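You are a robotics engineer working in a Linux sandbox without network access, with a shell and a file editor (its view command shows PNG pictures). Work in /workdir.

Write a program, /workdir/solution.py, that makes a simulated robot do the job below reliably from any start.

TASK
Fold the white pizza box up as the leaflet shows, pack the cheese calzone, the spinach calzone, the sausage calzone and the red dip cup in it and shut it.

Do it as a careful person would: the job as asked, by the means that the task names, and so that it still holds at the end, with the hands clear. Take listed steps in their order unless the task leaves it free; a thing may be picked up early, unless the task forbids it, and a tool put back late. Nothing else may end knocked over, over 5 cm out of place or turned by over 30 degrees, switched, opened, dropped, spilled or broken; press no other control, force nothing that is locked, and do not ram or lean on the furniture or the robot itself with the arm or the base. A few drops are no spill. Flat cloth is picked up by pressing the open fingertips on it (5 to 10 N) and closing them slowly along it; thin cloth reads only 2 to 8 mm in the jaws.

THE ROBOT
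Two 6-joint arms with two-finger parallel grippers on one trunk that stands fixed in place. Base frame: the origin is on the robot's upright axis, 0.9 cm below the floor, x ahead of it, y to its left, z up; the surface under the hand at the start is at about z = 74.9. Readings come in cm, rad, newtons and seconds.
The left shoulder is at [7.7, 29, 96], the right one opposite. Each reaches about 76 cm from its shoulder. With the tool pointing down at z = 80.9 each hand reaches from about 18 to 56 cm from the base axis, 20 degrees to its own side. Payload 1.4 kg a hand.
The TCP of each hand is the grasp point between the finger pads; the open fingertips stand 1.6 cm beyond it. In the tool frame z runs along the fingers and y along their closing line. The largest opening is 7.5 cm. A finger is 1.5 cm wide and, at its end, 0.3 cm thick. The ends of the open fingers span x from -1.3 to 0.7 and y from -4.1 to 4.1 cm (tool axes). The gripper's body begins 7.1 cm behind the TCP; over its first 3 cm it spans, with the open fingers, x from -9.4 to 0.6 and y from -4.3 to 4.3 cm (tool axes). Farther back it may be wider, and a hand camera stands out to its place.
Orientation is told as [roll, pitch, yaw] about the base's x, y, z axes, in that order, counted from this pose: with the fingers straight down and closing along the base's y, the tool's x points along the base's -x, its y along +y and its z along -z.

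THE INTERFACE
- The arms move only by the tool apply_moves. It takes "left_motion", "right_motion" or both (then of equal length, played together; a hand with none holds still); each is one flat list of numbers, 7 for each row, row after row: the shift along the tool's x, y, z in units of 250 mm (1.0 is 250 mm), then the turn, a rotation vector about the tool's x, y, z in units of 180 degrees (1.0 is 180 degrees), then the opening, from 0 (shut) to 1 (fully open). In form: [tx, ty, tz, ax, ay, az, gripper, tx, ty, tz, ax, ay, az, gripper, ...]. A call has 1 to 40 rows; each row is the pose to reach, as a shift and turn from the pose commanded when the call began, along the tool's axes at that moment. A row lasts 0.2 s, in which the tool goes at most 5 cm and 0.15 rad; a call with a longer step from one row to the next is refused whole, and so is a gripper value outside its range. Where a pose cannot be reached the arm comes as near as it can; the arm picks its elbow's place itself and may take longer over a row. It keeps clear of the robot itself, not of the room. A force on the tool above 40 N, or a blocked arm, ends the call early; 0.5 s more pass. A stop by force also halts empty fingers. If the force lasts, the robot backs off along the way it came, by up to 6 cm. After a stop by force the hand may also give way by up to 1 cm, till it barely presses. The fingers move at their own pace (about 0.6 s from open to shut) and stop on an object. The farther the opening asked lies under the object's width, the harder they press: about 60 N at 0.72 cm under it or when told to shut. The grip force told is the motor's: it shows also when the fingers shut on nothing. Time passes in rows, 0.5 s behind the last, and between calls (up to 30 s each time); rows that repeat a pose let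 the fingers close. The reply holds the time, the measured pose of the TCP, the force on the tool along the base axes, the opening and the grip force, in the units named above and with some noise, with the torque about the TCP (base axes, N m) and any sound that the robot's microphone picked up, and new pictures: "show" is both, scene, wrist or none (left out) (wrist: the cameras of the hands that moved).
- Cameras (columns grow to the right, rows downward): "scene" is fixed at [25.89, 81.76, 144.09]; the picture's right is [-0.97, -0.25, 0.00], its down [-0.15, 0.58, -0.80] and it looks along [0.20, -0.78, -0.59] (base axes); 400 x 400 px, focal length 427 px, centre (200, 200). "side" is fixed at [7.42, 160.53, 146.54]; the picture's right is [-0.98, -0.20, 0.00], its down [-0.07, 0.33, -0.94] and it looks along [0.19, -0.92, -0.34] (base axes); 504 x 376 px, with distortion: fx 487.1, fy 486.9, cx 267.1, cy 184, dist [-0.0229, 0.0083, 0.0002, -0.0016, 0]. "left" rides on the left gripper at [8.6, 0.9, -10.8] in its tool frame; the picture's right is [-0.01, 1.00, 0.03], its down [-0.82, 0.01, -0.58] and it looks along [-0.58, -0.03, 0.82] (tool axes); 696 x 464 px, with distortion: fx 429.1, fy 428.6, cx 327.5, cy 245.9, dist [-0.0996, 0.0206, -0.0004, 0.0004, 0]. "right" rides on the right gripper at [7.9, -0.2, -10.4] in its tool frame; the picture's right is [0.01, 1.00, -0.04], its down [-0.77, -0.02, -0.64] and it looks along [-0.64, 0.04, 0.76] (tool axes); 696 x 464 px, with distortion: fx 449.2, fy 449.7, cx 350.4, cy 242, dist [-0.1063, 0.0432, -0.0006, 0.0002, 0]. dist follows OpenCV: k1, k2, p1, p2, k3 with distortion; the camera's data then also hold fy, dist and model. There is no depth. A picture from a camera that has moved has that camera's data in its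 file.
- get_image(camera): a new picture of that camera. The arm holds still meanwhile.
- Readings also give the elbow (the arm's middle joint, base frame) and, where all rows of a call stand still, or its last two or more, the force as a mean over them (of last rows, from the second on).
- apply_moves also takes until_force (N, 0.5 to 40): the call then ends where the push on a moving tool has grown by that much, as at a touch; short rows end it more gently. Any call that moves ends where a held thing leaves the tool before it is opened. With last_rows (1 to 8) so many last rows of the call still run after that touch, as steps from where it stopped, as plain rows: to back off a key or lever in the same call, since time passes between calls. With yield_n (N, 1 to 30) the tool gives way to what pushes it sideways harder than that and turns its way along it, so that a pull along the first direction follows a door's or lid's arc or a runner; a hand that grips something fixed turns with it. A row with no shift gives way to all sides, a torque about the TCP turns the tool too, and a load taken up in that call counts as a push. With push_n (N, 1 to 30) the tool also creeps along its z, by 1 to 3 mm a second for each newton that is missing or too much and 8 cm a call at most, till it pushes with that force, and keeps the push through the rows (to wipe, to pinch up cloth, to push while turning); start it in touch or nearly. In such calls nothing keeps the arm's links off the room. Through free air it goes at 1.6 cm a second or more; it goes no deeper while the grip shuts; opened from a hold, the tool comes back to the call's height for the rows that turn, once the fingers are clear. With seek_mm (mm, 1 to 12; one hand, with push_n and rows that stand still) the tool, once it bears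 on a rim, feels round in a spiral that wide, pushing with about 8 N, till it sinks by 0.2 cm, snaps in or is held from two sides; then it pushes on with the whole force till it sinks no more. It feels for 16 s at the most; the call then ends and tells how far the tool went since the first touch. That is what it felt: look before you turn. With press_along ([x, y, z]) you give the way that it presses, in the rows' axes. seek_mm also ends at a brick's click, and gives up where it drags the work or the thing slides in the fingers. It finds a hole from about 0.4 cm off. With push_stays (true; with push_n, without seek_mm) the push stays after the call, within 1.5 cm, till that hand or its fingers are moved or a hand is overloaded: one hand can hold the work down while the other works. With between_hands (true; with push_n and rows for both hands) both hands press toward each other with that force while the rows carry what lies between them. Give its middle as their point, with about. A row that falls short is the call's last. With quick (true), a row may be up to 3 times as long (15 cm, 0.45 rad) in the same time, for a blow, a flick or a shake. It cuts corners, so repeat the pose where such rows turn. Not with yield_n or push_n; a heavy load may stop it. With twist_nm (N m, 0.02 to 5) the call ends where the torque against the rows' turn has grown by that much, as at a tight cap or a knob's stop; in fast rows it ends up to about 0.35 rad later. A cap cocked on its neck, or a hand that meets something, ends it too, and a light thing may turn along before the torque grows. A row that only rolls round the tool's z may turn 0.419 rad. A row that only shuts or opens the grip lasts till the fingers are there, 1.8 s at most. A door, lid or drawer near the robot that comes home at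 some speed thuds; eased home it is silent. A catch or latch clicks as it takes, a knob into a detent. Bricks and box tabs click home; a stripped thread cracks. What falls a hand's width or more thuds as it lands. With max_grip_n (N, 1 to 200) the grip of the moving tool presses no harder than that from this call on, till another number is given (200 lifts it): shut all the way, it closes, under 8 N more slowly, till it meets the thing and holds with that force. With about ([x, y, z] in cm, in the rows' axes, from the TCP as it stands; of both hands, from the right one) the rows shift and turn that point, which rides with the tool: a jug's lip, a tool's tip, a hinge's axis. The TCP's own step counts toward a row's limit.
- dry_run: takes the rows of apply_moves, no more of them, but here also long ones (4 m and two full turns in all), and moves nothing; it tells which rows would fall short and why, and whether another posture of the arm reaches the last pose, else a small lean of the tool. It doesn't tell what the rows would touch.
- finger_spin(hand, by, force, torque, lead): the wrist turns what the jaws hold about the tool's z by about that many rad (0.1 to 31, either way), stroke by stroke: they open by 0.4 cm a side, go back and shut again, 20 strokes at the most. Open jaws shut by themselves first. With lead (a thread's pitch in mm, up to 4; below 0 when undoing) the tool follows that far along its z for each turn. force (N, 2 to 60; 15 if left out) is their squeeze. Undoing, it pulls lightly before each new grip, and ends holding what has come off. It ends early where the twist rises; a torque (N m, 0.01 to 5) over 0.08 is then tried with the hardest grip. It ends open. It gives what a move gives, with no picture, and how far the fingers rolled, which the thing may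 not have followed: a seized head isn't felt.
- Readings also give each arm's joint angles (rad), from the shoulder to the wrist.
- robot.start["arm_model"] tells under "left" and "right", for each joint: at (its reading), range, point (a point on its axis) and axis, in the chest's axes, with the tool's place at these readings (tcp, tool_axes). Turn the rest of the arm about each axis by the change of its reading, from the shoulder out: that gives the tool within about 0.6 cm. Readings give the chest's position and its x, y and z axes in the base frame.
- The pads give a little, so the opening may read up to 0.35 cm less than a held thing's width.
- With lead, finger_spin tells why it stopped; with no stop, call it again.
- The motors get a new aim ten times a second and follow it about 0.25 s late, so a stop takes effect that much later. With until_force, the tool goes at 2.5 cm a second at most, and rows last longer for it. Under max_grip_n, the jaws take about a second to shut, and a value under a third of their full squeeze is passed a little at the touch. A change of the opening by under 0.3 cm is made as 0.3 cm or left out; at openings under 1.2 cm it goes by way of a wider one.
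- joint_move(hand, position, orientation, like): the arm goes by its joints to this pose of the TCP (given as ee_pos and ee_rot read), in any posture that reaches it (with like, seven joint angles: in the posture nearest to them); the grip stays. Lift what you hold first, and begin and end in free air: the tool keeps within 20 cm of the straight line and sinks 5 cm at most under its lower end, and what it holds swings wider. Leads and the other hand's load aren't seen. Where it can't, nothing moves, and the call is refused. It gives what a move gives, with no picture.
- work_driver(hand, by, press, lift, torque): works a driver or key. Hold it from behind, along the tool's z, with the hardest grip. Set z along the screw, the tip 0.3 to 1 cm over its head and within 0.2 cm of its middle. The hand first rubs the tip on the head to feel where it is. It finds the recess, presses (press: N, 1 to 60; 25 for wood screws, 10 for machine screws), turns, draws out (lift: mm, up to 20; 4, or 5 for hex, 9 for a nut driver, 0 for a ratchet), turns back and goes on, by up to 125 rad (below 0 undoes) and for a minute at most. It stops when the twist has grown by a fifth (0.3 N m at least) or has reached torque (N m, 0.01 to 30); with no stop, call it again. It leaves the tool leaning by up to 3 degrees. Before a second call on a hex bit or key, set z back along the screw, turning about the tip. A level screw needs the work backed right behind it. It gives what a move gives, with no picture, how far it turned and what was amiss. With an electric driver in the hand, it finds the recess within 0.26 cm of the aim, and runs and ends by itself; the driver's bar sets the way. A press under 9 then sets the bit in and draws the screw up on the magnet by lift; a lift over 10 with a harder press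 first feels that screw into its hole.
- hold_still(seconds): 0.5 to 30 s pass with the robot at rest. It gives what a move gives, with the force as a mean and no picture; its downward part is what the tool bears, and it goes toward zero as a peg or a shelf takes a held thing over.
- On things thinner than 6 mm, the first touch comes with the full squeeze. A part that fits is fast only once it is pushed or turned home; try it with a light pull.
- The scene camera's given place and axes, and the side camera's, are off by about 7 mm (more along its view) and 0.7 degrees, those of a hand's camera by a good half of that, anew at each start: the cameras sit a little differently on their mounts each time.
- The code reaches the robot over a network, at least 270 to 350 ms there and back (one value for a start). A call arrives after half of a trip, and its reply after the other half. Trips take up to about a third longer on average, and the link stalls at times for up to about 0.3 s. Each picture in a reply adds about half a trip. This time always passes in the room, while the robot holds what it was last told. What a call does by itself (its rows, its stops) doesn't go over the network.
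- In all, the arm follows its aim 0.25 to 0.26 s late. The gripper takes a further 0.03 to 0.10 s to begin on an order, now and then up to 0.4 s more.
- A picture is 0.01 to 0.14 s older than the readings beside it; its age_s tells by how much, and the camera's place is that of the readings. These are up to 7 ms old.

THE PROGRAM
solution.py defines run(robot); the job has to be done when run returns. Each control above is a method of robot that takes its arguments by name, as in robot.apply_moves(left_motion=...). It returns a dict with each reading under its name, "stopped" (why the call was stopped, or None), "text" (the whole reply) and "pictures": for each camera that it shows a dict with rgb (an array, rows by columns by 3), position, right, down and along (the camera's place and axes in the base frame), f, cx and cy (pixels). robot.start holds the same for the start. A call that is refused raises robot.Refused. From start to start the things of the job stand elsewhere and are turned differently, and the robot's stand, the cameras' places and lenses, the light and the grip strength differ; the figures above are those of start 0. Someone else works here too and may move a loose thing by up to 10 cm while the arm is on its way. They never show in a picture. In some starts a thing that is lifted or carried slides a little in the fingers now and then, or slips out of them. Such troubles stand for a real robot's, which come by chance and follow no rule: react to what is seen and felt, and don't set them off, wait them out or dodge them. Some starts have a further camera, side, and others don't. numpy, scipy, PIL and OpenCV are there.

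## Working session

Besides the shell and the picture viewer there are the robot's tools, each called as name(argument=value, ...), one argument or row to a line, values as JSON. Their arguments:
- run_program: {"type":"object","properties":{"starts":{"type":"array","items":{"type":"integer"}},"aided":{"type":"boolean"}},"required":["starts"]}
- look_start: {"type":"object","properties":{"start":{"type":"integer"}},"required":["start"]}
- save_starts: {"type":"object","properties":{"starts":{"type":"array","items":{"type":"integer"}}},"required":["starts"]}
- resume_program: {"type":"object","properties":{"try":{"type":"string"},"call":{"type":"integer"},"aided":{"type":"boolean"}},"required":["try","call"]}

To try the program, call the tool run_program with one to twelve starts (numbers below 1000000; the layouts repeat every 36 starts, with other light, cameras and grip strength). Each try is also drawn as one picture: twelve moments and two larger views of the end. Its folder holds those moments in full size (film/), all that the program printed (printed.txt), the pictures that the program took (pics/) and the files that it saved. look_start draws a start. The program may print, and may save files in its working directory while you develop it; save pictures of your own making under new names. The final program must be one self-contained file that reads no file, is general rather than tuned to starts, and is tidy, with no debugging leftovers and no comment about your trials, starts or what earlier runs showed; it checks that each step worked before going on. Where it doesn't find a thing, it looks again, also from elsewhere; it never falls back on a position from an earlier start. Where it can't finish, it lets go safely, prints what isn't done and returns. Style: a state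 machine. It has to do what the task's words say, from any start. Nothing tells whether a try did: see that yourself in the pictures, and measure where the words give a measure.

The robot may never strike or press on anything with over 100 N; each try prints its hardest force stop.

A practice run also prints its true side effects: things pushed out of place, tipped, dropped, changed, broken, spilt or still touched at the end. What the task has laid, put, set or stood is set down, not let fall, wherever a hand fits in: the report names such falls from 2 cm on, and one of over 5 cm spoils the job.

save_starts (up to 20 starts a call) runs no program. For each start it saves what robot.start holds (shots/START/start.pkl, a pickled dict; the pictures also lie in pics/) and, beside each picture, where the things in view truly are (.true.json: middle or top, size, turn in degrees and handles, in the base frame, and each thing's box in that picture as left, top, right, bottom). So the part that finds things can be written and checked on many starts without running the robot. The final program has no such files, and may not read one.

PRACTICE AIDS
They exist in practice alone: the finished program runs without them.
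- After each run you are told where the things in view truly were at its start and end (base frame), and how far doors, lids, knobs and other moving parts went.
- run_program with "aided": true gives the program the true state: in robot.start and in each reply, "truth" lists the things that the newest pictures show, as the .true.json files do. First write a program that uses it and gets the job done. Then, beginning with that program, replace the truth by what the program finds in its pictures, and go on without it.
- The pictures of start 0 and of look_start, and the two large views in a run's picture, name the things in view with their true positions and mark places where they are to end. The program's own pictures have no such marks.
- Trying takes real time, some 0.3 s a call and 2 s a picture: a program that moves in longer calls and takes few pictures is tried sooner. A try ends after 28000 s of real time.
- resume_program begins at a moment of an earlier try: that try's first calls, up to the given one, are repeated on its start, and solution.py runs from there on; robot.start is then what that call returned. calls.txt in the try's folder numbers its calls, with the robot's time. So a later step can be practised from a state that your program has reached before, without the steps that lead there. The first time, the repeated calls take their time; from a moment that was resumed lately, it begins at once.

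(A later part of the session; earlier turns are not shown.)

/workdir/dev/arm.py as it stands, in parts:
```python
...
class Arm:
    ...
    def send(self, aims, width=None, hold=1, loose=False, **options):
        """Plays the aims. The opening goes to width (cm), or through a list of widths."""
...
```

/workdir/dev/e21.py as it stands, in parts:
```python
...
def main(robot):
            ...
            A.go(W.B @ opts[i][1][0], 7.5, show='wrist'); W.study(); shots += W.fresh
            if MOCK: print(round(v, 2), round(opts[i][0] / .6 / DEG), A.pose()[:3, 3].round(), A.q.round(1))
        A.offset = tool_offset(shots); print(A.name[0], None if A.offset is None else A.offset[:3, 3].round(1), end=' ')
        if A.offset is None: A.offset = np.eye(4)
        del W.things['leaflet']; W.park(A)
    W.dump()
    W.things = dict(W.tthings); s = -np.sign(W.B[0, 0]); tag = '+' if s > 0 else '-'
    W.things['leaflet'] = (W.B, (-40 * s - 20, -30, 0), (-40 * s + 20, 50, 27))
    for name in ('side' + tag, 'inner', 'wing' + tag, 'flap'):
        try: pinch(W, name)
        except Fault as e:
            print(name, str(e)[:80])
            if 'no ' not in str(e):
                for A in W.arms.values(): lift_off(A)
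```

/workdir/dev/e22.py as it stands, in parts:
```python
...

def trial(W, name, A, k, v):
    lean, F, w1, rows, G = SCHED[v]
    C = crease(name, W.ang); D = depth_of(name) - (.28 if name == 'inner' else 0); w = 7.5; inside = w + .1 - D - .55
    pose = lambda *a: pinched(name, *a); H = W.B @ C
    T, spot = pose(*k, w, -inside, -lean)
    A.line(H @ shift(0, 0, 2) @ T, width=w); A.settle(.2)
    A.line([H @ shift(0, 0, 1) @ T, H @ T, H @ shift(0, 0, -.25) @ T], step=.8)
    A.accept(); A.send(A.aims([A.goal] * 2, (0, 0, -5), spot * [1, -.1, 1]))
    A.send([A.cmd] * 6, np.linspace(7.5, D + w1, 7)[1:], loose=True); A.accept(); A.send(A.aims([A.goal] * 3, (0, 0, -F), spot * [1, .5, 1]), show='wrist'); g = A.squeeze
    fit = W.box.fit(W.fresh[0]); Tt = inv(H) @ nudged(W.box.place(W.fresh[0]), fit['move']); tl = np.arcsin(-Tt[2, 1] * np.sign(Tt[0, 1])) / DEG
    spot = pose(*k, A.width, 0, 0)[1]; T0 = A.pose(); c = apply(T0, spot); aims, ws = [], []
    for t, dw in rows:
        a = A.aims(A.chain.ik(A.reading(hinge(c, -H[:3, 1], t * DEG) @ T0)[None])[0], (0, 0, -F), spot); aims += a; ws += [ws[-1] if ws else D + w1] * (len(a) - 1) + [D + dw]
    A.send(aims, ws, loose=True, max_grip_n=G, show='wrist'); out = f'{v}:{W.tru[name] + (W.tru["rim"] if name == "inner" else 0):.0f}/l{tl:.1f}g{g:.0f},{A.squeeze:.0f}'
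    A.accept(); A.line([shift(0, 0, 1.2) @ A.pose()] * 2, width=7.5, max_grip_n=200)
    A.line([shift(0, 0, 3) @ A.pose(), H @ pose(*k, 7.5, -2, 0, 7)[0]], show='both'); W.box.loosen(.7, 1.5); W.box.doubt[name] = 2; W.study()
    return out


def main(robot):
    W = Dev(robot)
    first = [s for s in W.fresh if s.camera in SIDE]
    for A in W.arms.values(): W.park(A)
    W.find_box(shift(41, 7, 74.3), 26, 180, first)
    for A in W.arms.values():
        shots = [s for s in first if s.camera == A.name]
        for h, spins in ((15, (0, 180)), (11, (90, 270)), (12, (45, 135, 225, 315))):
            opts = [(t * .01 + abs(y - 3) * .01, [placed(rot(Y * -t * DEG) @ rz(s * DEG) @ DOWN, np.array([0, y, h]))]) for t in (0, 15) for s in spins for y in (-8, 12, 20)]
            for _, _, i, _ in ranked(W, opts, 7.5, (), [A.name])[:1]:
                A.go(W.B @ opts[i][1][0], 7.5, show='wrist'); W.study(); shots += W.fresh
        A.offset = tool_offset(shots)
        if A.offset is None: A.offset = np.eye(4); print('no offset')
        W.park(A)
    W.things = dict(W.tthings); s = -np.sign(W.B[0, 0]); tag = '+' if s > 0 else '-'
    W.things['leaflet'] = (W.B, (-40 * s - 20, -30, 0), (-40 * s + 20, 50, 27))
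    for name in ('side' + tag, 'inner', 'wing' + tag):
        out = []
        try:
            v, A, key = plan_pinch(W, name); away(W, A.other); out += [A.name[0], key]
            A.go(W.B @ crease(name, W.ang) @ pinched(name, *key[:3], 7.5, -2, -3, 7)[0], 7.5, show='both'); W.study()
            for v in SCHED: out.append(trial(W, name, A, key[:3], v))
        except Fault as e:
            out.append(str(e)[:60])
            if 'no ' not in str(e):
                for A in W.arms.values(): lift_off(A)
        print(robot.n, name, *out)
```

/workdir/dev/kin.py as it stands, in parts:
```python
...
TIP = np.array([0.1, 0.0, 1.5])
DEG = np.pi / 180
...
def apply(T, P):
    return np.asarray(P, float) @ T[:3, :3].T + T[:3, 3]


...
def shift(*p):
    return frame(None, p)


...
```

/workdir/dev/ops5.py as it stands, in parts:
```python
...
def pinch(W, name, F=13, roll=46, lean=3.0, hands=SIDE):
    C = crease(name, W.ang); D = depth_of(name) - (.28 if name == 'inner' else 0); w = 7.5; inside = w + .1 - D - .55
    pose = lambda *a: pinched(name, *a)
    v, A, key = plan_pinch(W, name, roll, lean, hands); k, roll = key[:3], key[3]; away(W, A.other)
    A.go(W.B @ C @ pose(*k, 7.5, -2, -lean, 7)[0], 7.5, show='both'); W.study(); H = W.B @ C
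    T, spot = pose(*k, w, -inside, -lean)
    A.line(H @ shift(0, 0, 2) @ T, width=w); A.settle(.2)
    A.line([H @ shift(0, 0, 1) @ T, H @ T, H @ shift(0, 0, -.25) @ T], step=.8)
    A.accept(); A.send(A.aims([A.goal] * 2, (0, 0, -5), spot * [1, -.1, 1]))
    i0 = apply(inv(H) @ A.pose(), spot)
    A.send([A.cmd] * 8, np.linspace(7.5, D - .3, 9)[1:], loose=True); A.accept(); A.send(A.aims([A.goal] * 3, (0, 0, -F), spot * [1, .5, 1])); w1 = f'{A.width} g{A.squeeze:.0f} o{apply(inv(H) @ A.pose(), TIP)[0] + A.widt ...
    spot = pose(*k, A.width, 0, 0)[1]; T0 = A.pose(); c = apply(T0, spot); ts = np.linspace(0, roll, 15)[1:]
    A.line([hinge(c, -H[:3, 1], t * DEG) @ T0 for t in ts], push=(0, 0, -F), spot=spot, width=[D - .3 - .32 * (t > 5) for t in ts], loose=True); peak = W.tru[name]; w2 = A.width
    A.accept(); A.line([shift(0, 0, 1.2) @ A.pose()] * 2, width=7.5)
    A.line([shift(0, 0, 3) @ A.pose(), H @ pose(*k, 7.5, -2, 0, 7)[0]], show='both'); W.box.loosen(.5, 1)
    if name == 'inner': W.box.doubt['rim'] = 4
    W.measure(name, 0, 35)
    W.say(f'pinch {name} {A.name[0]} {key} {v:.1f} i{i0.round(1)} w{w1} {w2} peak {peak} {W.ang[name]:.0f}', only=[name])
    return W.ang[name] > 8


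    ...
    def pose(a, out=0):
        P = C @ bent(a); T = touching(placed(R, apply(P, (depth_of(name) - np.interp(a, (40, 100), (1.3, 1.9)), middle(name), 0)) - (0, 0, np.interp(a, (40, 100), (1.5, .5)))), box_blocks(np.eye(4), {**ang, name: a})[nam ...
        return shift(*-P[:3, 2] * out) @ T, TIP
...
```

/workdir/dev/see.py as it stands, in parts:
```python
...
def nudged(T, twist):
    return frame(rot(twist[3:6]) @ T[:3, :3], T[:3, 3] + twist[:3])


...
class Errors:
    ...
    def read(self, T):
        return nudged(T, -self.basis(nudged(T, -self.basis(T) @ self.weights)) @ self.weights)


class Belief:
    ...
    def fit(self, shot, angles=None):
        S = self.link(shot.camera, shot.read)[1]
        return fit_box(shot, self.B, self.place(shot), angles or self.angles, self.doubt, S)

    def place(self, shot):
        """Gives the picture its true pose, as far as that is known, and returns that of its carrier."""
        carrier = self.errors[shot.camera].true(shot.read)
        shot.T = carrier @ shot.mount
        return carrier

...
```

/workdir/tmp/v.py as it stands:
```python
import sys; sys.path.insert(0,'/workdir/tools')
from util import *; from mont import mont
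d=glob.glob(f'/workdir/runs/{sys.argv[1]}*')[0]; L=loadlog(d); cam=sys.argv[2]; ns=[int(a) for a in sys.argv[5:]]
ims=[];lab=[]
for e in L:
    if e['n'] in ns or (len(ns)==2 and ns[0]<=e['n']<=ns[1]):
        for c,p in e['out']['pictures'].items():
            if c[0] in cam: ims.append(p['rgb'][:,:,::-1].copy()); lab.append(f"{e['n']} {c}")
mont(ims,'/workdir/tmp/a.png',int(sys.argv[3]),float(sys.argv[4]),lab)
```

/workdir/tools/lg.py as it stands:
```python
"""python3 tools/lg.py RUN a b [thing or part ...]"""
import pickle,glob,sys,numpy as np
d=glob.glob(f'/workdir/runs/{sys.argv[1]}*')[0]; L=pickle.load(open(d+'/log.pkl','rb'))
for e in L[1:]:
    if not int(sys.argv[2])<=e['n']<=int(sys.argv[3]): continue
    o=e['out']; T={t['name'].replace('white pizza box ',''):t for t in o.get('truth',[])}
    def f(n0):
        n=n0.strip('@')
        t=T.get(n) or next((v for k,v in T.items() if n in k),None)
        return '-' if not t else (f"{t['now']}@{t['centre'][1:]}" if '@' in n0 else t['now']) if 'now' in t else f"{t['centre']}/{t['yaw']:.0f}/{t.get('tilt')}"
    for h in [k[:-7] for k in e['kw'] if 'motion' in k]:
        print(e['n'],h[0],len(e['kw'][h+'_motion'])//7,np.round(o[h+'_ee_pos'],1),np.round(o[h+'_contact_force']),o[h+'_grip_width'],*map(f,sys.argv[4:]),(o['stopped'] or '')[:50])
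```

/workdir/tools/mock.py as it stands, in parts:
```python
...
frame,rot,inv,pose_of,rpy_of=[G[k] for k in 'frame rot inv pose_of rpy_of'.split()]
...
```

run_program(
  starts=[43,57],
  aided=true,
)

```text
start 43: the program ran to its end; ended at 256 s after 129 calls; force stops 0; side effects: none; picture: runs/066_start43/film.png
truly, at the start (base frame, cm): white pizza box middle [44.5, 5.7, 73.8], turned 165.0 degrees; cheese calzone middle [34.0, 35.0, 74.7], turned 25.0 degrees; white pizza box inside top [44.4, 5.5, 74.0], turned 165.0 degrees; spinach calzone middle [49.7, 50.0, 74.7], turned -79.0 degrees; sausage calzone middle [58.2, -32.2, 74.7], turned 52.0 degrees; red dip cup middle [56.1, -42.5, 75.0], turned 37.0 degrees; white pizza box right front ear middle [35.6, 21.9, 73.8], turned to -0.0 degrees (shut 90.0, open 0.0); white pizza box right side middle [32.1, 9.1, 73.8], turned to 0.0 degrees (shut 90.0, open 0.0); white pizza box front wall middle [48.0, 18.6, 73.8], turned to -0.0 degrees (shut 90.0, open 0.0); white pizza box wall top middle [48.8, 21.4, 73.8], turned to -0.0 degrees (shut 90.0, open 0.0); white pizza box inner wall middle [49.6, 24.3, 73.8], turned to 0.0 degrees (shut 90.0, open 0.0); white pizza box lid flap middle [34.2, -31.4, 73.8], turned to 0.0 degrees (shut 90.0, open 0.0); white pizza box right back ear middle [28.6, -3.7, 73.8], turned to 0.0 degrees (shut 90.0, open 0.0); white pizza box left front ear middle [60.3, 15.1, 73.8], turned to -0.0 degrees (shut 90.0, open 0.0); white pizza box back wall middle [40.9, -7.1, 73.8], turned to -0.0 degrees (shut 90.0, open 0.0); white pizza box left side middle [56.8, 2.3, 73.8], turned to 0.0 degrees (shut 90.0, open 0.0)
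truly, at the end (base frame, cm): white pizza box middle [47.8, 1.5, 73.8], turned 169.0 degrees; cheese calzone middle [34.0, 35.0, 74.7], turned 25.0 degrees; white pizza box inside top [47.8, 1.3, 74.0], turned 169.0 degrees; spinach calzone middle [49.7, 50.0, 74.7], turned -79.0 degrees; sausage calzone middle [58.5, -32.4, 74.7], turned 53.0 degrees; red dip cup middle [56.1, -42.5, 75.0], turned 37.0 degrees; white pizza box inner wall middle [51.7, 20.4, 73.9], turned to 1.0 degrees (shut 90.0, open 0.0); white pizza box wall top middle [51.1, 17.5, 73.8], turned to 0.1 degrees (shut 90.0, open 0.0); white pizza box front wall middle [50.5, 14.5, 73.8], turned to -0.1 degrees (shut 90.0, open 0.0); white pizza box right front ear middle [37.9, 17.0, 73.8], turned to 0.0 degrees (shut 90.0, open 0.0); white pizza box left front ear middle [63.0, 11.9, 73.8], turned to 0.4 degrees (shut 90.0, open 0.0); white pizza box right side middle [35.3, 4.0, 73.8], turned to 0.0 degrees (shut 90.0, open 0.0); white pizza box left side middle [60.4, -1.1, 73.8], turned to 0.0 degrees (shut 90.0, open 0.0); white pizza box lid flap middle [40.2, -36.2, 73.8], turned to 0.0 degrees (shut 90.0, open 0.0); white pizza box right lid wing middle [31.0, -22.1, 73.8], turned to 0.0 degrees (shut 90.0, open 0.0); white pizza box lid middle [42.6, -24.1, 73.8], turned to 0.0 degrees (shut 90.0, open 0.0)
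truly, parts that move: white pizza box right front ear turns from 90 (shut) to 0 (open) degrees: -0 at the start, -0 to -0 on the way, 0 at the end; white pizza box right side turns from 90 (shut) to 0 (open) degrees: 0 at the start, 0 to 7.5 on the way, 0 at the end; white pizza box front wall turns from 90 (shut) to 0 (open) degrees: -0 at the start, -0.2 to -0 on the way, -0.1 at the end; white pizza box wall top turns from 90 (shut) to 0 (open) degrees: -0 at the start, -0.1 to 5.8 on the way, 0.1 at the end; white pizza box inner wall turns from 90 (shut) to 0 (open) degrees: 0 at the start, -0.2 to 8.4 on the way, 1 at the end; white pizza box lid flap turns from 90 (shut) to 0 (open) degrees: 0 at the start, 0 to 0 on the way, 0 at the end; white pizza box right back ear turns from 90 (shut) to 0 (open) degrees: 0 at the start, 0 to 0.1 on the way, 0.1 at the end; white pizza box left front ear turns from 90 (shut) to 0 (open) degrees: -0 at the start, -0 to 0.4 on the way, 0.4 at the end
68 side+ r (-10, 1, 6, 36) 
 a: 0.69g2a0.4 0.69g2a0.1[l2.3 i-0.8 f1] 0.45g8a0.5 0.09g6a1.0 | 0.09g7a2.7 0.09g7a4.0[l-1.2 i-0.4 f3] 0.09g6a7.5 -0.07g0a0.0[l-11.6 i-0.3 f4] 
 b: 0.63g1a0.1 0.61g0a0.0[l2.5 i-0.6 f-2] 0.37g3a0.0 0.04g4a0.0 | 0.04g3a0.5 0.04g3a2.5[l-0.0 i-0.2 f2] 0.04g2a5.5 -0.07g0a0.2[l-9.8 i-0.1 f2] 
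 c: 0.63g1a0.2 0.63g0a0.1[l3.1 i-0.7 f4] 0.35g6a0.2 0.09g8a0.2 | 0.06g7a0.9 0.06g6a2.7[l0.5 i-0.2 f10] 0.06g5a6.3 -0.12g0a0.1[l-6.7 i-2.5 f7] 
 d: 0.71g3a0.4 0.71g3a0.0[l1.5 i-0.7 f7] 0.63g21a0.0 -0.07g0a0.0 | -0.07g0a0.0 -0.07g0a0.0[l-0.9 i0.1 f11] -0.09g0a0.0 -0.12g0a0.0[l-10.9 i-1.6 f9]
129 inner l (0, 1, 2.5, 36) 
 a: 0.63g3a0.1 0.63g3a0.1[l2.3 i-0.7 f-0] 0.40g9a0.3 0.14g8a0.5 | 0.14g8a1.4 0.14g8a3.2[l-0.3 i-0.3 f-0] 0.14g7a6.4 0.14g6a13.6[l-10.2 i-0.7 f-0] 
 b: 0.58g0a0.1 0.58g0a0.1[l2.5 i-0.7 f-1] 0.50g11a0.2 0.29g20a0.2 | 0.14g12a0.8 0.14g12a3.8[l-0.9 i-0.3 f0] 0.14g12a6.4 0.11g11a13.4[l-9.8 i-0.7 f0] 
 c: 0.61g2a0.2 0.61g2a0.2 0.53g13a0.2 0.16g12a0.4 | 0.16g12a0.9 0.16g12a3.1 0.16g11a6.5 0.14g10a12.4[l-8.4 i-2.2 f5] 
 d: 0.68g4a0.5 0.66g4a0.3 0.63g21a0.3 -0.12g0a0.6 | -0.12g0a1.5 -0.12g0a3.3 -0.17g0a1.1 -0.20g0a1.1
calls 129 cpu 6.0

start 57: the program ran to its end; ended at 255 s after 129 calls; force stops 0; side effects: none; picture: runs/066_start57/film.png
truly, at the start (base frame, cm): white pizza box middle [49.9, 4.8, 74.5], turned 153.0 degrees; cheese calzone middle [71.8, 36.2, 75.4], turned -106.0 degrees; white pizza box inside top [49.8, 4.6, 74.7], turned 153.0 degrees; spinach calzone middle [31.7, -42.6, 75.4], turned 174.0 degrees; sausage calzone middle [46.0, 39.8, 75.4], turned -56.0 degrees; red dip cup middle [57.3, -47.8, 75.7], turned 101.0 degrees; white pizza box right lid wing middle [27.3, -13.4, 74.5], turned to 0.0 degrees (shut 90.0, open 0.0); white pizza box right side middle [38.5, 10.7, 74.5], turned to 0.0 degrees (shut 90.0, open 0.0); white pizza box lid middle [37.9, -18.4, 74.5], turned to 0.0 degrees (shut 90.0, open 0.0); white pizza box right front ear middle [44.6, 22.4, 74.5], turned to -0.0 degrees (shut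 90.0, open 0.0); white pizza box right back ear middle [32.5, -1.1, 74.5], turned to 0.0 degrees (shut 90.0, open 0.0); white pizza box back wall middle [43.8, -7.1, 74.5], turned to -0.0 degrees (shut 90.0, open 0.0); white pizza box lid flap middle [32.3, -29.4, 74.5], turned to 0.0 degrees (shut 90.0, open 0.0); white pizza box front wall middle [56.0, 16.6, 74.5], turned to -0.0 degrees (shut 90.0, open 0.0); white pizza box left lid wing middle [48.3, -24.2, 74.5], turned to 0.0 degrees (shut 90.0, open 0.0); white pizza box wall top middle [57.4, 19.3, 74.5], turned to -0.0 degrees (shut 90.0, open 0.0)
truly, at the end (base frame, cm): white pizza box middle [55.6, -1.5, 74.5], turned 155.0 degrees; cheese calzone middle [71.8, 36.2, 75.4], turned -106.0 degrees; white pizza box inside top [55.5, -1.6, 74.7], turned 155.0 degrees; spinach calzone middle [31.7, -42.6, 75.4], turned 174.0 degrees; sausage calzone middle [46.0, 39.8, 75.4], turned -56.0 degrees; red dip cup middle [57.3, -47.8, 75.7], turned 101.0 degrees; white pizza box inner wall middle [63.7, 16.0, 74.5], turned to 0.0 degrees (shut 90.0, open 0.0); white pizza box wall top middle [62.4, 13.3, 74.5], turned to 0.1 degrees (shut 90.0, open 0.0); white pizza box front wall middle [61.2, 10.6, 74.5], turned to -0.0 degrees (shut 90.0, open 0.0); white pizza box right front ear middle [49.6, 15.9, 74.5], turned to 0.2 degrees (shut 90.0, open 0.0); white pizza box left front ear middle [72.8, 5.1, 74.5], turned to 0.2 degrees (shut 90.0, open 0.0); white pizza box right side middle [43.9, 3.9, 74.5], turned to 0.1 degrees (shut 90.0, open 0.0); white pizza box lid flap middle [39.3, -36.4, 74.5], turned to 0.0 degrees (shut 90.0, open 0.0); white pizza box left side middle [67.2, -6.9, 74.5], turned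 to 0.0 degrees (shut 90.0, open 0.0); leaflet middle [82.7, -5.5, 87.6], turned -104.0 degrees; white pizza box right lid wing middle [33.7, -20.5, 74.5], turned to 0.0 degrees (shut 90.0, open 0.0)
truly, parts that move: white pizza box right lid wing turns from 90 (shut) to 0 (open) degrees: 0 at the start, 0 to 0 on the way, 0 at the end; white pizza box right side turns from 90 (shut) to 0 (open) degrees: 0 at the start, 0 to 11.4 on the way, 0.1 at the end; white pizza box lid turns from 90 (shut) to 0 (open) degrees: 0 at the start, 0 to 0 on the way, -0 at the end; white pizza box right front ear turns from 90 (shut) to 0 (open) degrees: -0 at the start, -0 to 0.2 on the way, 0.2 at the end; white pizza box right back ear turns from 90 (shut) to 0 (open) degrees: 0 at the start, 0 to 0.1 on the way, 0.1 at the end; white pizza box back wall turns from 90 (shut) to 0 (open) degrees: -0 at the start, -0 to -0 on the way, 0 at the end; white pizza box lid flap turns from 90 (shut) to 0 (open) degrees: 0 at the start, 0 to 0 on the way, 0 at the end; white pizza box front wall turns from 90 (shut) to 0 (open) degrees: -0 at the start, -0.1 to 0.1 on the way, -0 at the end
65 side+ r (-20, 1, 3, 36) 
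 a: 0.61g2a0.0 0.61g2a0.0[l2.5 i-0.6 f1] 0.42g7a0.0 0.15g8a0.0 | 0.15g7a0.8 0.11g7a3.0[l-0.1 i-0.2 f4] 0.11g7a5.9 -0.04g0a0.0[l-10.7 i-0.2 f4] 
 b: 0.65g1a0.0 0.65g0a0.0[l2.5 i-0.6 f-2] 0.30g4a0.0 0.11g6a0.0 | 0.11g7a0.3 0.11g7a2.0[l0.5 i-0.1 f2] 0.11g6a5.2 0.11g5a11.4[l-8.9 i-0.2 f3] 
 c: 0.53g0a0.0 0.53g1a0.0[l3.0 i-0.5 f4] 0.34g6a0.0 0.04g6a0.0 | 0.04g6a0.1 0.04g5a1.7[l1.1 i-0.1 f9] 0.00g3a2.6 0.00g2a8.0[l-5.6 i-2.7 f9] 
 d: 0.61g2a0.4 0.61g2a0.0[l2.5 i-0.6 f5] 0.53g11a0.0 0.04g7a0.2 | 0.04g6a0.3 0.04g6a1.8[l1.1 i-0.1 f10] -0.04g3a2.5 -0.04g2a8.2[l-5.2 i-0.1 f9]
129 inner l (-30, 1, 0, 46) 
 a: 0.54g1a0.0 0.54g0a0.0[l3.1 i-0.8 f-1] 0.35g5a0.1 0.05g5a0.1 | 0.05g5a1.0 0.01g5a2.9[l0.5 i-0.3 f2] 0.01g5a5.8 0.01g4a13.1[l-9.5 i-0.7 f1] 
 b: 0.62g1a0.1 0.62g2a0.0[l2.5 i-0.8 f-1] 0.39g4a0.0 0.09g4a0.0 | 0.09g5a0.1 0.09g5a2.4[l1.0 i-0.4 f1] 0.09g5a5.2 0.09g4a11.8[l-9.0 i-0.6 f1] 
 c: 0.66g3a0.2 0.62g2a0.2[l3.2 i-0.9 f4] 0.39g10a0.2 0.09g10a0.2 | 0.09g10a0.3 0.09g10a2.7[l1.0 i-0.4 f8] 0.09g10a5.5 0.09g8a12.5[l-7.6 i-0.7 f8] 
 d: 0.66g3a0.6 0.66g3a0.3[l2.7 i-0.8 f8] 0.54g16a0.4 0.09g7a0.2 | 0.09g7a1.6 0.09g7a3.4[l0.1 i-0.4 f8] 0.09g7a6.8 0.05g7a12.2[l-7.8 i-2.9 f7]
calls 129 cpu 6.3
```

```bash
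cd /workdir && python3 - <<'EOF'
s=open('dev/e22.py').read()
a=s.index('def trial')
new='''R3 = [(0,.61),(0,.61),(2,.61),(4,.61),(5,.3),(6,.3),(8,.3),(10,-.02),(12.5,-.02),(15,-.02),(17,-.02)]
SCHED = dict(
 G=(3.3, 13, .93, R3, 200),
 H=(3.3, 20, .93, R3, 200),
 I=(3.3, 17, 1.25, [(0,.93),(0,.93),(1.5,.93),(3,.61),(4.5,.61),(6,.3),(8,.3),(10,.3),(12.5,-.02),(15,-.02),(17,-.02)], 200),
 J=(2.8, 20, 1.25, [(0,.93),(0,.61),(0,.61),(2,.61),(4,.61),(5,.3),(6,.3),(8,.3),(10,.3),(12.5,-.02),(15,-.02),(17,-.02)], 200),
)


'''
s=new+s[a:]
s=s.replace("inside = w + .1 - D - .55","inside = w + .1 - D - .45")
s=s.replace("A.send([A.cmd] * 6, np.linspace(7.5, D + w1, 7)[1:], loose=True)","A.send([shift(*-H[:3, 0] * t * max(0, 1.15 - (7.5 - D - w1) / 2)) @ A.cmd for t in np.linspace(0, 1, 6)], np.linspace(7.5, D + w1, 7)[1:], loose=True)")
s=s.replace("fit = W.box.fit(W.fresh[0]); Tt = inv(H) @ nudged(W.box.place(W.fresh[0]), fit['move']); tl = np.arcsin(-Tt[2, 1] * np.sign(Tt[0, 1])) / DEG","tl = apply(inv(H) @ A.pose(), TIP)[0] + A.width / 2 - D").replace("/l{tl","/o{tl").replace("spot * [1, .5, 1]), show='wrist')","spot * [1, .5, 1]))")
s=s.replace("('side' + tag, 'inner', 'wing' + tag)","('side' + tag, 'inner', 'wing' + tag, 'flap')")
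open('dev/e22.py','w').write(s)
EOF
./mk kin cam box solid see arm cell dev ops5 e22 && python3 tools/mock.py 1 | cut -c1-200 | head -3
```

```text
43 side+ r (-20, 1, 3, 36) G:0/o-0.2g10,10 H:0/o-0.1g10,10 I:0/o-0.1g10,10 J:0/o-0.1g10,10
77 inner l (0, 1, 0, 36) G:0/o-0.6g10,10 H:0/o-0.3g10,10 I:0/o-0.3g10,10 J:0/o-0.3g10,10
77 wing+ no pinch
```

run_program(
  starts=[37,43,57,65],
  aided=true,
)

```text
start 37: the program ran to its end; ended at 365 s after 155 calls; force stops 0; side effects: none; picture: runs/067_start37/film.png
truly, at the start (base frame, cm): white pizza box middle [44.6, 11.2, 73.4], turned 159.0 degrees; cheese calzone middle [59.7, -37.8, 74.3], turned -35.0 degrees; white pizza box inside top [44.6, 11.1, 73.6], turned 159.0 degrees; spinach calzone middle [69.2, 30.2, 74.3], turned 45.0 degrees; sausage calzone middle [31.9, 38.5, 74.3], turned 71.0 degrees; red dip cup middle [30.1, -39.9, 74.6], turned -95.0 degrees; white pizza box right side middle [32.6, 15.8, 73.4], turned to 0.0 degrees (shut 90.0, open 0.0); white pizza box right back ear middle [28.0, 3.4, 73.4], turned to 0.0 degrees (shut 90.0, open 0.0); white pizza box right front ear middle [37.3, 28.2, 73.4], turned to -0.0 degrees (shut 90.0, open 0.0); white pizza box lid flap middle [31.1, -24.8, 73.4], turned to 0.0 degrees (shut 90.0, open 0.0); white pizza box back wall middle [39.9, -1.2, 73.4], turned to -0.0 degrees (shut 90.0, open 0.0); white pizza box front wall middle [49.3, 23.7, 73.4], turned to -0.0 degrees (shut 90.0, open 0.0); white pizza box wall top middle [50.4, 26.5, 73.4], turned to -0.0 degrees (shut 90.0, open 0.0); white pizza box inner wall middle [51.4, 29.3, 73.4], turned to 0.0 degrees (shut 90.0, open 0.0); white pizza box right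 lid wing middle [24.2, -9.4, 73.4], turned to 0.0 degrees (shut 90.0, open 0.0); white pizza box left side middle [56.6, 6.7, 73.4], turned to 0.0 degrees (shut 90.0, open 0.0)
truly, at the end (base frame, cm): white pizza box middle [47.1, 11.4, 73.5], turned 162.0 degrees; cheese calzone middle [59.7, -37.8, 74.3], turned -35.0 degrees; white pizza box inside top [47.0, 11.2, 73.6], turned 162.0 degrees; spinach calzone middle [69.2, 30.2, 74.3], turned 45.0 degrees; sausage calzone middle [31.9, 38.5, 74.3], turned 71.0 degrees; red dip cup middle [30.1, -39.9, 74.6], turned -95.0 degrees; white pizza box lid flap middle [34.9, -25.1, 73.6], turned to 4.4 degrees (shut 90.0, open 0.0); white pizza box lid middle [38.8, -13.4, 73.4], turned to 0.0 degrees (shut 90.0, open 0.0); white pizza box right lid wing middle [27.5, -10.0, 73.6], turned to 4.0 degrees (shut 90.0, open 0.0); white pizza box left lid wing middle [49.9, -17.5, 73.5], turned to 0.1 degrees (shut 90.0, open 0.0); white pizza box back wall middle [42.8, -1.3, 73.4], turned to 0.0 degrees (shut 90.0, open 0.0); white pizza box right back ear middle [30.7, 2.9, 73.5], turned to 0.0 degrees (shut 90.0, open 0.0); white pizza box left back ear middle [55.0, -5.3, 73.5], turned to 0.0 degrees (shut 90.0, open 0.0); white pizza box right front ear middle [39.1, 28.0, 73.5], turned to 0.0 degrees (shut 90.0, open 0.0); white pizza box right side middle [34.9, 15.4, 73.5], turned to 0.4 degrees (shut 90.0, open 0.0); white pizza box inner wall middle [53.2, 29.6, 73.5], turned to -0.1 degrees (shut 90.0, open 0.0)
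truly, parts that move: white pizza box right side turns from 90 (shut) to 0 (open) degrees: 0 at the start, 0 to 15.7 on the way, 0.4 at the end; white pizza box right back ear turns from 90 (shut) to 0 (open) degrees: 0 at the start, 0 to 0 on the way, 0 at the end; white pizza box right front ear turns from 90 (shut) to 0 (open) degrees: -0 at the start, -0 to -0 on the way, 0 at the end; white pizza box lid flap turns from 90 (shut) to 0 (open) degrees: 0 at the start, 0 to 19 on the way, 4.4 at the end; white pizza box back wall turns from 90 (shut) to 0 (open) degrees: -0 at the start, -0.1 to -0 on the way, 0 at the end; white pizza box front wall turns from 90 (shut) to 0 (open) degrees: -0 at the start, -0.1 to 0.1 on the way, -0 at the end; white pizza box wall top turns from 90 (shut) to 0 (open) degrees: -0 at the start, -0 to 7.3 on the way, 0.2 at the end; white pizza box inner wall turns from 90 (shut) to 0 (open) degrees: 0 at the start, -0.2 to 10.1 on the way, -0.1 at the end
46 side+ r (-20, 1, 3, 36) G:0/o0.2g0,0 H:0/o0.2g0,0 I:15/o0.2g0,9 J:16/o0.2g2,7
87 inner l (0, 1, 0, 36) G:17/o0.2g3,3 H:17/o-0.0g2,7 I:17/o0.1g1,4 J:17/o0.1g4,5
122 wing+ r (0, 1, -4, 46) G:0/o-0.2g4,0 H:18/o-0.1g4,9 I:17/o-0.0g4,6 J:19/o-0.1g5,7
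155 flap r (0, -1, 0, 36) G:18/o-0.2g5,6 H:19/o-0.0g4,12 I:18/o0.1g4,3 J:19/o-0.0g6,7
calls 155 cpu 7.7

start 43: the program ran to its end; ended at 387 s after 164 calls; force stops 0; side effects: none; picture: runs/067_start43/film.png
truly, at the start (base frame, cm): white pizza box middle [44.5, 5.7, 73.8], turned 165.0 degrees; cheese calzone middle [34.0, 35.0, 74.7], turned 25.0 degrees; white pizza box inside top [44.4, 5.5, 74.0], turned 165.0 degrees; spinach calzone middle [49.7, 50.0, 74.7], turned -79.0 degrees; sausage calzone middle [58.2, -32.2, 74.7], turned 52.0 degrees; red dip cup middle [56.1, -42.5, 75.0], turned 37.0 degrees; white pizza box right front ear middle [35.6, 21.9, 73.8], turned to -0.0 degrees (shut 90.0, open 0.0); white pizza box right side middle [32.1, 9.1, 73.8], turned to 0.0 degrees (shut 90.0, open 0.0); white pizza box front wall middle [48.0, 18.6, 73.8], turned to -0.0 degrees (shut 90.0, open 0.0); white pizza box wall top middle [48.8, 21.4, 73.8], turned to -0.0 degrees (shut 90.0, open 0.0); white pizza box inner wall middle [49.6, 24.3, 73.8], turned to 0.0 degrees (shut 90.0, open 0.0); white pizza box lid flap middle [34.2, -31.4, 73.8], turned to 0.0 degrees (shut 90.0, open 0.0); white pizza box right back ear middle [28.6, -3.7, 73.8], turned to 0.0 degrees (shut 90.0, open 0.0); white pizza box left front ear middle [60.3, 15.1, 73.8], turned to -0.0 degrees (shut 90.0, open 0.0); white pizza box back wall middle [40.9, -7.1, 73.8], turned to -0.0 degrees (shut 90.0, open 0.0); white pizza box left side middle [56.8, 2.3, 73.8], turned to 0.0 degrees (shut 90.0, open 0.0)
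truly, at the end (base frame, cm): white pizza box middle [46.0, 6.8, 73.8], turned 168.0 degrees; cheese calzone middle [34.0, 35.0, 74.7], turned 25.0 degrees; white pizza box inside top [46.0, 6.6, 74.0], turned 168.0 degrees; spinach calzone middle [49.7, 50.0, 74.7], turned -79.0 degrees; sausage calzone middle [58.2, -32.2, 74.7], turned 52.0 degrees; red dip cup middle [56.1, -42.5, 75.0], turned 37.0 degrees; white pizza box lid flap middle [38.0, -30.9, 74.0], turned to 4.5 degrees (shut 90.0, open 0.0); white pizza box lid middle [40.6, -18.8, 73.8], turned to -0.0 degrees (shut 90.0, open 0.0); white pizza box right lid wing middle [29.0, -16.7, 74.0], turned to 4.3 degrees (shut 90.0, open 0.0); white pizza box left lid wing middle [52.1, -21.6, 73.8], turned to 0.3 degrees (shut 90.0, open 0.0); white pizza box back wall middle [43.2, -6.3, 73.8], turned to 0.0 degrees (shut 90.0, open 0.0); white pizza box right back ear middle [30.7, -3.6, 73.9], turned to -0.0 degrees (shut 90.0, open 0.0); white pizza box left back ear middle [55.8, -8.9, 73.9], turned to 0.8 degrees (shut 90.0, open 0.0); white pizza box right front ear middle [36.2, 22.4, 73.9], turned to 0.5 degrees (shut 90.0, open 0.0); white pizza box inner wall middle [50.0, 25.6, 73.8], turned to -0.0 degrees (shut 90.0, open 0.0); white pizza box wall top middle [49.4, 22.7, 73.8], turned to 0.2 degrees (shut 90.0, open 0.0)
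truly, parts that move: white pizza box right front ear turns from 90 (shut) to 0 (open) degrees: -0 at the start, -0 to 0.5 on the way, 0.5 at the end; white pizza box right side turns from 90 (shut) to 0 (open) degrees: 0 at the start, 0 to 16 on the way, 2.1 at the end; white pizza box front wall turns from 90 (shut) to 0 (open) degrees: -0 at the start, -0.1 to -0 on the way, -0 at the end; white pizza box wall top turns from 90 (shut) to 0 (open) degrees: -0 at the start, -0 to 7.7 on the way, 0.2 at the end; white pizza box inner wall turns from 90 (shut) to 0 (open) degrees: 0 at the start, -0.2 to 10.1 on the way, -0 at the end; white pizza box lid flap turns from 90 (shut) to 0 (open) degrees: 0 at the start, 0 to 18.8 on the way, 4.5 at the end; white pizza box right back ear turns from 90 (shut) to 0 (open) degrees: 0 at the start, 0 to 0 on the way, -0 at the end; white pizza box left front ear turns from 90 (shut) to 0 (open) degrees: -0 at the start, -0 to -0 on the way, 0 at the end
52 side+ r (-10, 1, 6, 36) G:1/o0.1g0,0 H:16/o0.3g0,6 I:2/o0.4g0,0 J:1/o0.3g0,0
91 inner l (0, 1, 0, 36) G:17/o0.0g2,6 H:18/o0.2g1,9 I:16/o0.4g1,4 J:18/o0.2g0,6
128 wing+ r (0, 1, 0, 46) G:0/o-0.8g3,0 H:19/o-0.4g5,11 I:16/o-0.2g5,6 J:19/o-0.3g5,11
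164 flap r (0, -1, 0, 36) G:0/o-0.2g6,0 H:19/o-0.0g5,8 I:18/o-0.0g5,4 J:4/o-0.1g4,0
calls 164 cpu 6.8

start 57: the program ran to its end; ended at 378 s after 157 calls; force stops 0; side effects: none; picture: runs/067_start57/film.png
truly, at the start (base frame, cm): white pizza box middle [49.9, 4.8, 74.5], turned 153.0 degrees; cheese calzone middle [71.8, 36.2, 75.4], turned -106.0 degrees; white pizza box inside top [49.8, 4.6, 74.7], turned 153.0 degrees; spinach calzone middle [31.7, -42.6, 75.4], turned 174.0 degrees; sausage calzone middle [46.0, 39.8, 75.4], turned -56.0 degrees; red dip cup middle [57.3, -47.8, 75.7], turned 101.0 degrees; white pizza box right lid wing middle [27.3, -13.4, 74.5], turned to 0.0 degrees (shut 90.0, open 0.0); white pizza box right side middle [38.5, 10.7, 74.5], turned to 0.0 degrees (shut 90.0, open 0.0); white pizza box lid middle [37.9, -18.4, 74.5], turned to 0.0 degrees (shut 90.0, open 0.0); white pizza box right front ear middle [44.6, 22.4, 74.5], turned to -0.0 degrees (shut 90.0, open 0.0); white pizza box right back ear middle [32.5, -1.1, 74.5], turned to 0.0 degrees (shut 90.0, open 0.0); white pizza box back wall middle [43.8, -7.1, 74.5], turned to -0.0 degrees (shut 90.0, open 0.0); white pizza box lid flap middle [32.3, -29.4, 74.5], turned to 0.0 degrees (shut 90.0, open 0.0); white pizza box front wall middle [56.0, 16.6, 74.5], turned to -0.0 degrees (shut 90.0, open 0.0); white pizza box left lid wing middle [48.3, -24.2, 74.5], turned to 0.0 degrees (shut 90.0, open 0.0); white pizza box wall top middle [57.4, 19.3, 74.5], turned to -0.0 degrees (shut 90.0, open 0.0)
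truly, at the end (base frame, cm): white pizza box middle [51.8, 5.5, 74.5], turned 156.0 degrees; cheese calzone middle [71.8, 36.2, 75.4], turned -106.0 degrees; white pizza box inside top [51.8, 5.4, 74.7], turned 156.0 degrees; spinach calzone middle [31.7, -42.6, 75.4], turned 174.0 degrees; sausage calzone middle [46.0, 39.8, 75.4], turned -56.0 degrees; red dip cup middle [57.3, -47.8, 75.7], turned 101.0 degrees; white pizza box lid flap middle [36.1, -29.6, 74.7], turned to 4.9 degrees (shut 90.0, open 0.0); white pizza box lid middle [41.1, -18.3, 74.5], turned to 0.0 degrees (shut 90.0, open 0.0); white pizza box right lid wing middle [30.2, -13.8, 74.7], turned to 3.7 degrees (shut 90.0, open 0.0); white pizza box left lid wing middle [51.8, -23.5, 74.5], turned to 0.1 degrees (shut 90.0, open 0.0); white pizza box back wall middle [46.4, -6.6, 74.5], turned to 0.0 degrees (shut 90.0, open 0.0); white pizza box right back ear middle [34.7, -1.3, 74.5], turned to 0.0 degrees (shut 90.0, open 0.0); white pizza box left back ear middle [58.1, -11.8, 74.5], turned to 0.0 degrees (shut 90.0, open 0.0); white pizza box right front ear middle [45.6, 22.9, 74.5], turned to 0.0 degrees (shut 90.0, open 0.0); white pizza box right side middle [40.1, 10.8, 74.5], turned to 0.0 degrees (shut 90.0, open 0.0); white pizza box left side middle [63.5, 0.3, 74.5], turned to -0.0 degrees (shut 90.0, open 0.0)
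truly, parts that move: white pizza box right lid wing turns from 90 (shut) to 0 (open) degrees: 0 at the start, 0 to 17.3 on the way, 3.7 at the end; white pizza box right side turns from 90 (shut) to 0 (open) degrees: 0 at the start, 0 to 0.6 on the way, 0 at the end; white pizza box lid turns from 90 (shut) to 0 (open) degrees: 0 at the start, 0 to 0.1 on the way, 0 at the end; white pizza box right front ear turns from 90 (shut) to 0 (open) degrees: -0 at the start, -0 to -0 on the way, 0 at the end; white pizza box right back ear turns from 90 (shut) to 0 (open) degrees: 0 at the start, 0 to 0 on the way, 0 at the end; white pizza box back wall turns from 90 (shut) to 0 (open) degrees: -0 at the start, -0.1 to -0 on the way, 0 at the end; white pizza box lid flap turns from 90 (shut) to 0 (open) degrees: 0 at the start, 0 to 19.7 on the way, 4.9 at the end; white pizza box front wall turns from 90 (shut) to 0 (open) degrees: -0 at the start, -0.1 to -0 on the way, -0 at the end
46 side+ r (-20, 1, 3, 36) G:0/o0.1g0,0 H:0/o0.3g0,0 I:1/o0.3g0,0 J:0/o0.3g0,0
86 inner l (-20, 1, 0, 36) G:1/o0.0g3,0 H:17/o0.1g0,8 I:1/o0.2g0,0 J:18/o0.0g1,4
122 wing+ r (0, 1, 0, 46) G:0/o-0.4g4,0 H:17/o-0.6g4,9 I:17/o-0.5g7,7 J:4/o-0.1g5,0
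157 flap r (0, -1, 0, 36) G:1/o-0.2g4,0 H:19/o-0.0g5,12 I:18/o0.2g4,5 J:20/o0.1g5,5
calls 157 cpu 6.9

start 65: the program ran to its end; ended at 381 s after 167 calls; force stops 0; side effects: none; picture: runs/067_start65/film.png
truly, at the start (base frame, cm): white pizza box middle [45.3, 1.0, 74.0], turned 174.0 degrees; cheese calzone middle [46.8, 27.3, 74.9], turned -25.0 degrees; white pizza box inside top [45.3, 0.8, 74.1], turned 174.0 degrees; spinach calzone middle [67.3, 27.2, 74.9], turned -26.0 degrees; sausage calzone middle [58.1, -41.2, 74.9], turned 1.0 degrees; red dip cup middle [43.9, -43.1, 75.1], turned 96.0 degrees; white pizza box right back ear middle [31.2, -10.8, 74.0], turned to 0.0 degrees (shut 90.0, open 0.0); white pizza box right lid wing middle [30.7, -24.1, 74.0], turned to 0.0 degrees (shut 90.0, open 0.0); white pizza box back wall middle [43.9, -12.3, 74.0], turned to -0.0 degrees (shut 90.0, open 0.0); white pizza box lid middle [42.5, -25.0, 74.0], turned to 0.0 degrees (shut 90.0, open 0.0); white pizza box right side middle [32.6, 2.3, 74.0], turned to 0.0 degrees (shut 90.0, open 0.0); white pizza box lid flap middle [41.2, -37.3, 74.0], turned to 0.0 degrees (shut 90.0, open 0.0); white pizza box left lid wing middle [54.2, -26.7, 74.0], turned to 0.0 degrees (shut 90.0, open 0.0); white pizza box right front ear middle [34.0, 15.5, 74.0], turned to -0.0 degrees (shut 90.0, open 0.0); white pizza box left back ear middle [56.6, -13.6, 74.0], turned to 0.0 degrees (shut 90.0, open 0.0); white pizza box inner wall middle [47.4, 20.1, 74.0], turned to 0.0 degrees (shut 90.0, open 0.0)
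truly, at the end (base frame, cm): white pizza box middle [47.4, 2.3, 74.0], turned 176.0 degrees; cheese calzone middle [46.8, 27.9, 74.9], turned -17.0 degrees; white pizza box inside top [47.4, 2.1, 74.1], turned 176.0 degrees; spinach calzone middle [67.3, 27.2, 74.9], turned -26.0 degrees; sausage calzone middle [58.1, -41.2, 74.9], turned 1.0 degrees; red dip cup middle [43.9, -46.1, 75.1], turned 96.0 degrees; white pizza box lid flap middle [44.4, -36.1, 74.1], turned to 3.2 degrees (shut 90.0, open 0.0); white pizza box lid middle [45.4, -23.7, 74.0], turned to 0.0 degrees (shut 90.0, open 0.0); white pizza box right lid wing middle [33.6, -23.2, 74.1], turned to 4.2 degrees (shut 90.0, open 0.0); white pizza box left lid wing middle [57.1, -25.0, 74.0], turned to 0.1 degrees (shut 90.0, open 0.0); white pizza box back wall middle [46.3, -11.0, 74.0], turned to 0.0 degrees (shut 90.0, open 0.0); white pizza box right back ear middle [33.6, -9.9, 74.0], turned to 0.0 degrees (shut 90.0, open 0.0); white pizza box left back ear middle [59.1, -11.9, 74.0], turned to 0.0 degrees (shut 90.0, open 0.0); white pizza box right front ear middle [35.6, 16.5, 74.0], turned to 0.0 degrees (shut 90.0, open 0.0); white pizza box inner wall middle [48.9, 21.5, 74.0], turned to -0.1 degrees (shut 90.0, open 0.0); white pizza box wall top middle [48.6, 18.6, 74.0], turned to 0.3 degrees (shut 90.0, open 0.0)
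truly, parts that move: white pizza box right back ear turns from 90 (shut) to 0 (open) degrees: 0 at the start, 0 to 0 on the way, 0 at the end; white pizza box right lid wing turns from 90 (shut) to 0 (open) degrees: 0 at the start, 0 to 18.8 on the way, 4.2 at the end; white pizza box back wall turns from 90 (shut) to 0 (open) degrees: -0 at the start, -0.1 to -0 on the way, 0 at the end; white pizza box lid turns from 90 (shut) to 0 (open) degrees: 0 at the start, 0 to 0.1 on the way, 0 at the end; white pizza box right side turns from 90 (shut) to 0 (open) degrees: 0 at the start, 0 to 1.2 on the way, 0.2 at the end; white pizza box lid flap turns from 90 (shut) to 0 (open) degrees: 0 at the start, 0 to 18 on the way, 3.2 at the end; white pizza box left lid wing turns from 90 (shut) to 0 (open) degrees: 0 at the start, 0 to 0.1 on the way, 0.1 at the end; white pizza box right front ear turns from 90 (shut) to 0 (open) degrees: -0 at the start, -0 to -0 on the way, 0 at the end
52 side+ r (-20, 1, 0, 36) G:0/o-0.1g2,0 H:0/o0.6g6,0 I:0/o0.5g8,0 J:0/o0.9g5,0
92 inner l (-10, 1, 0, 46) G:17/o0.0g2,2 H:18/o0.3g2,7 I:18/o0.5g0,5 J:19/o0.4g2,7
127 wing+ r (0, -1, 0, 36) G:1/o-0.2g7,0 H:19/o0.3g6,10 I:4/o0.4g8,0 J:18/o0.5g10,8
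167 flap r (0, -1, 0, 46) G:1/o-0.0g4,0 H:17/o-0.3g0,10 I:17/o-0.1g0,5 J:18/o-0.2g5,4
calls 167 cpu 7.0
```

```bash
cd /workdir && python3 tools/lg.py 067_start65 10 52 'right side' 'white pizza box'| cut -c1-100; python3 tmp/v.py 065_start65 r 3 .66 10 30
```

```text
10 r 15 [ 27.  -44.6  96.9] [ 4. -1.  1.] 7.49 - [45.3, 1.0, 74.0]/174/0 
11 r 20 [33.5  3.3 82.7] [-4. -4.  0.] 7.49 0.0 [45.3, 1.0, 74.0]/174/0 
12 r 5 [33.5  3.5 78.1] [0. 0. 0.] 7.49 0.0 [45.3, 1.0, 74.0]/174/0 
13 r 2 [33.6  3.1 77.8] [ 3.  5. -2.] 7.49 0.0 [45.3, 1.0, 74.0]/174/0 
14 r 2 [33.9  3.4 78.4] [-2. -0. -3.] 7.49 0.0 [45.3, 1.0, 74.0]/174/0 
15 r 2 [33.8  3.  78.2] [ 2.  5. -1.] 7.49 0.0 [45.3, 1.0, 74.0]/174/0 
16 r 6 [33.9  2.8 76.1] [0. 1. 2.] 7.49 0.0 [45.3, 1.0, 74.0]/174/0 
17 r 3 [33.8  2.7 76. ] [-0.  3. 10.] 7.49 0.0 [45.3, 1.0, 74.0]/174/0 
18 r 7 [33.9  2.6 76. ] [-4.  0.  7.] 6.29 0.7 [45.7, 0.9, 74.0]/174/0 
19 r 4 [33.8  2.7 75.9] [-3. -0. 18.] 6.29 0.2 [45.7, 0.9, 74.0]/174/0 
20 r 15 [34.   2.6 76.5] [-4. -3. 14.] 5.25 0.0 [45.9, 0.9, 74.0]/173/0 
21 r 4 [33.6  2.8 77.8] [-0.  1. -2.] 7.46 0.0 [45.9, 0.9, 74.0]/173/0 
22 r 7 [34.3  2.8 83.4] [ 4.  4. -0.] 7.46 0.0 [45.9, 0.9, 74.0]/173/0 
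23 r 5 [34.4  2.8 78.4] [2. 0. 2.] 7.46 0.0 [45.9, 0.9, 74.0]/173/0 
24 r 2 [34.4  3.  78. ] [-3. -4.  0.] 7.46 0.0 [45.9, 0.9, 74.0]/173/0 
25 r 2 [34.4  3.1 78.1] [-3. -5.  1.] 7.46 0.0 [45.9, 0.9, 74.0]/173/0 
26 r 6 [34.3  3.1 76.1] [2. 0. 2.] 7.46 0.0 [45.9, 0.9, 74.0]/173/0 
27 r 3 [34.3  3.1 76. ] [ 0. -1.  8.] 7.46 0.0 [45.9, 0.9, 74.0]/173/0 
28 r 7 [34.2  3.1 76. ] [-5. -3. 10.] 6.37 0.8 [45.9, 0.9, 74.0]/173/0 
29 r 4 [33.7  2.9 75.7] [-2. -2. 24.] 6.37 0.5 [45.9, 0.9, 74.0]/173/0 
30 r 15 [34.3  2.9 76.4] [-2. -2. 21.] 5.2 0.0 [46.1, 0.9, 74.0]/173/0 
31 r 4 [34.   3.2 77.7] [ 0.  1. -2.] 7.49 0.0 [46.1, 0.9, 74.0]/173/0 
32 r 7 [34.7  3.  83.4] [ 4.  3. -1.] 7.49 0.0 [46.1, 0.9, 74.0]/173/0 
33 r 5 [34.6  2.8 78.2] [ 0. -0.  2.] 7.49 0.0 [46.1, 0.9, 74.0]/173/0 
34 r 2 [34.5  3.1 78.1] [-3. -4.  1.] 7.49 0.0 [46.1, 0.9, 74.0]/173/0 
35 r 2 [34.7  3.1 78.1] [-4. -4.  1.] 7.49 0.0 [46.1, 0.9, 74.0]/173/0 
36 r 6 [34.9  3.2 76. ] [-0.  0.  2.] 7.49 0.0 [46.1, 0.9, 74.0]/173/0 
37 r 3 [34.8  3.2 76. ] [-2. -0.  8.] 7.49 0.0 [46.1, 0.9, 74.0]/173/0 
38 r 7 [34.6  3.2 76. ] [-7. -2. 11.] 6.73 1.2 [46.0, 0.9, 74.0]/173/0 
39 r 4 [34.2  3.2 75.9] [-2.  0. 22.] 6.73 1.1 [46.0, 0.9, 74.0]/173/0 
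40 r 16 [34.6  3.1 76.5] [-3. -2. 17.] 5.2 0.0 [46.2, 0.8, 74.0]/173/0 
41 r 4 [34.5  3.6 78.1] [-0.  1. -2.] 7.49 0.0 [46.2, 0.8, 74.0]/173/0 
42 r 8 [35.1  3.3 83.8] [5. 3. 0.] 7.49 0.0 [46.2, 0.8, 74.0]/173/0 
43 r 5 [35.   3.2 78.3] [1. 1. 2.] 7.49 0.0 [46.2, 0.8, 74.0]/173/0 
44 r 2 [35.   3.4 78.3] [ 4.  4. -1.] 7.49 0.0 [46.2, 0.8, 74.0]/173/0 
45 r 2 [34.6  3.2 78.2] [ 4.  4. -2.] 7.49 0.0 [46.2, 0.8, 74.0]/173/0 
46 r 6 [34.4  3.1 76.1] [ 0. -0.  4.] 7.49 0.0 [46.2, 0.8, 74.0]/173/0 
47 r 3 [34.4  3.  76. ] [-0. -0. 13.] 7.49 0.0 [46.2, 0.8, 74.0]/173/0 
48 r 7 [34.4  3.  76. ] [-2. -3.  9.] 6.6 0.6 [46.0, 0.9, 74.0]/173/0 
49 r 4 [33.9  2.8 75.7] [-0. -0. 27.] 6.63 0.6 [46.0, 0.9, 74.0]/173/0 
50 r 18 [34.4  2.8 76.4] [-3. -2. 22.] 5.25 0.2 [46.1, 0.9, 74.0]/173/0 
51 r 4 [34.5  3.4 78.2] [-1.  0. -3.] 7.49 0.2 [46.2, 0.9, 74.0]/173/0 
52 r 7 [34.7  3.2 83.6] [3. 3. 0.] 7.49 0.2 [46.2, 0.9, 74.0]/173/0 
```

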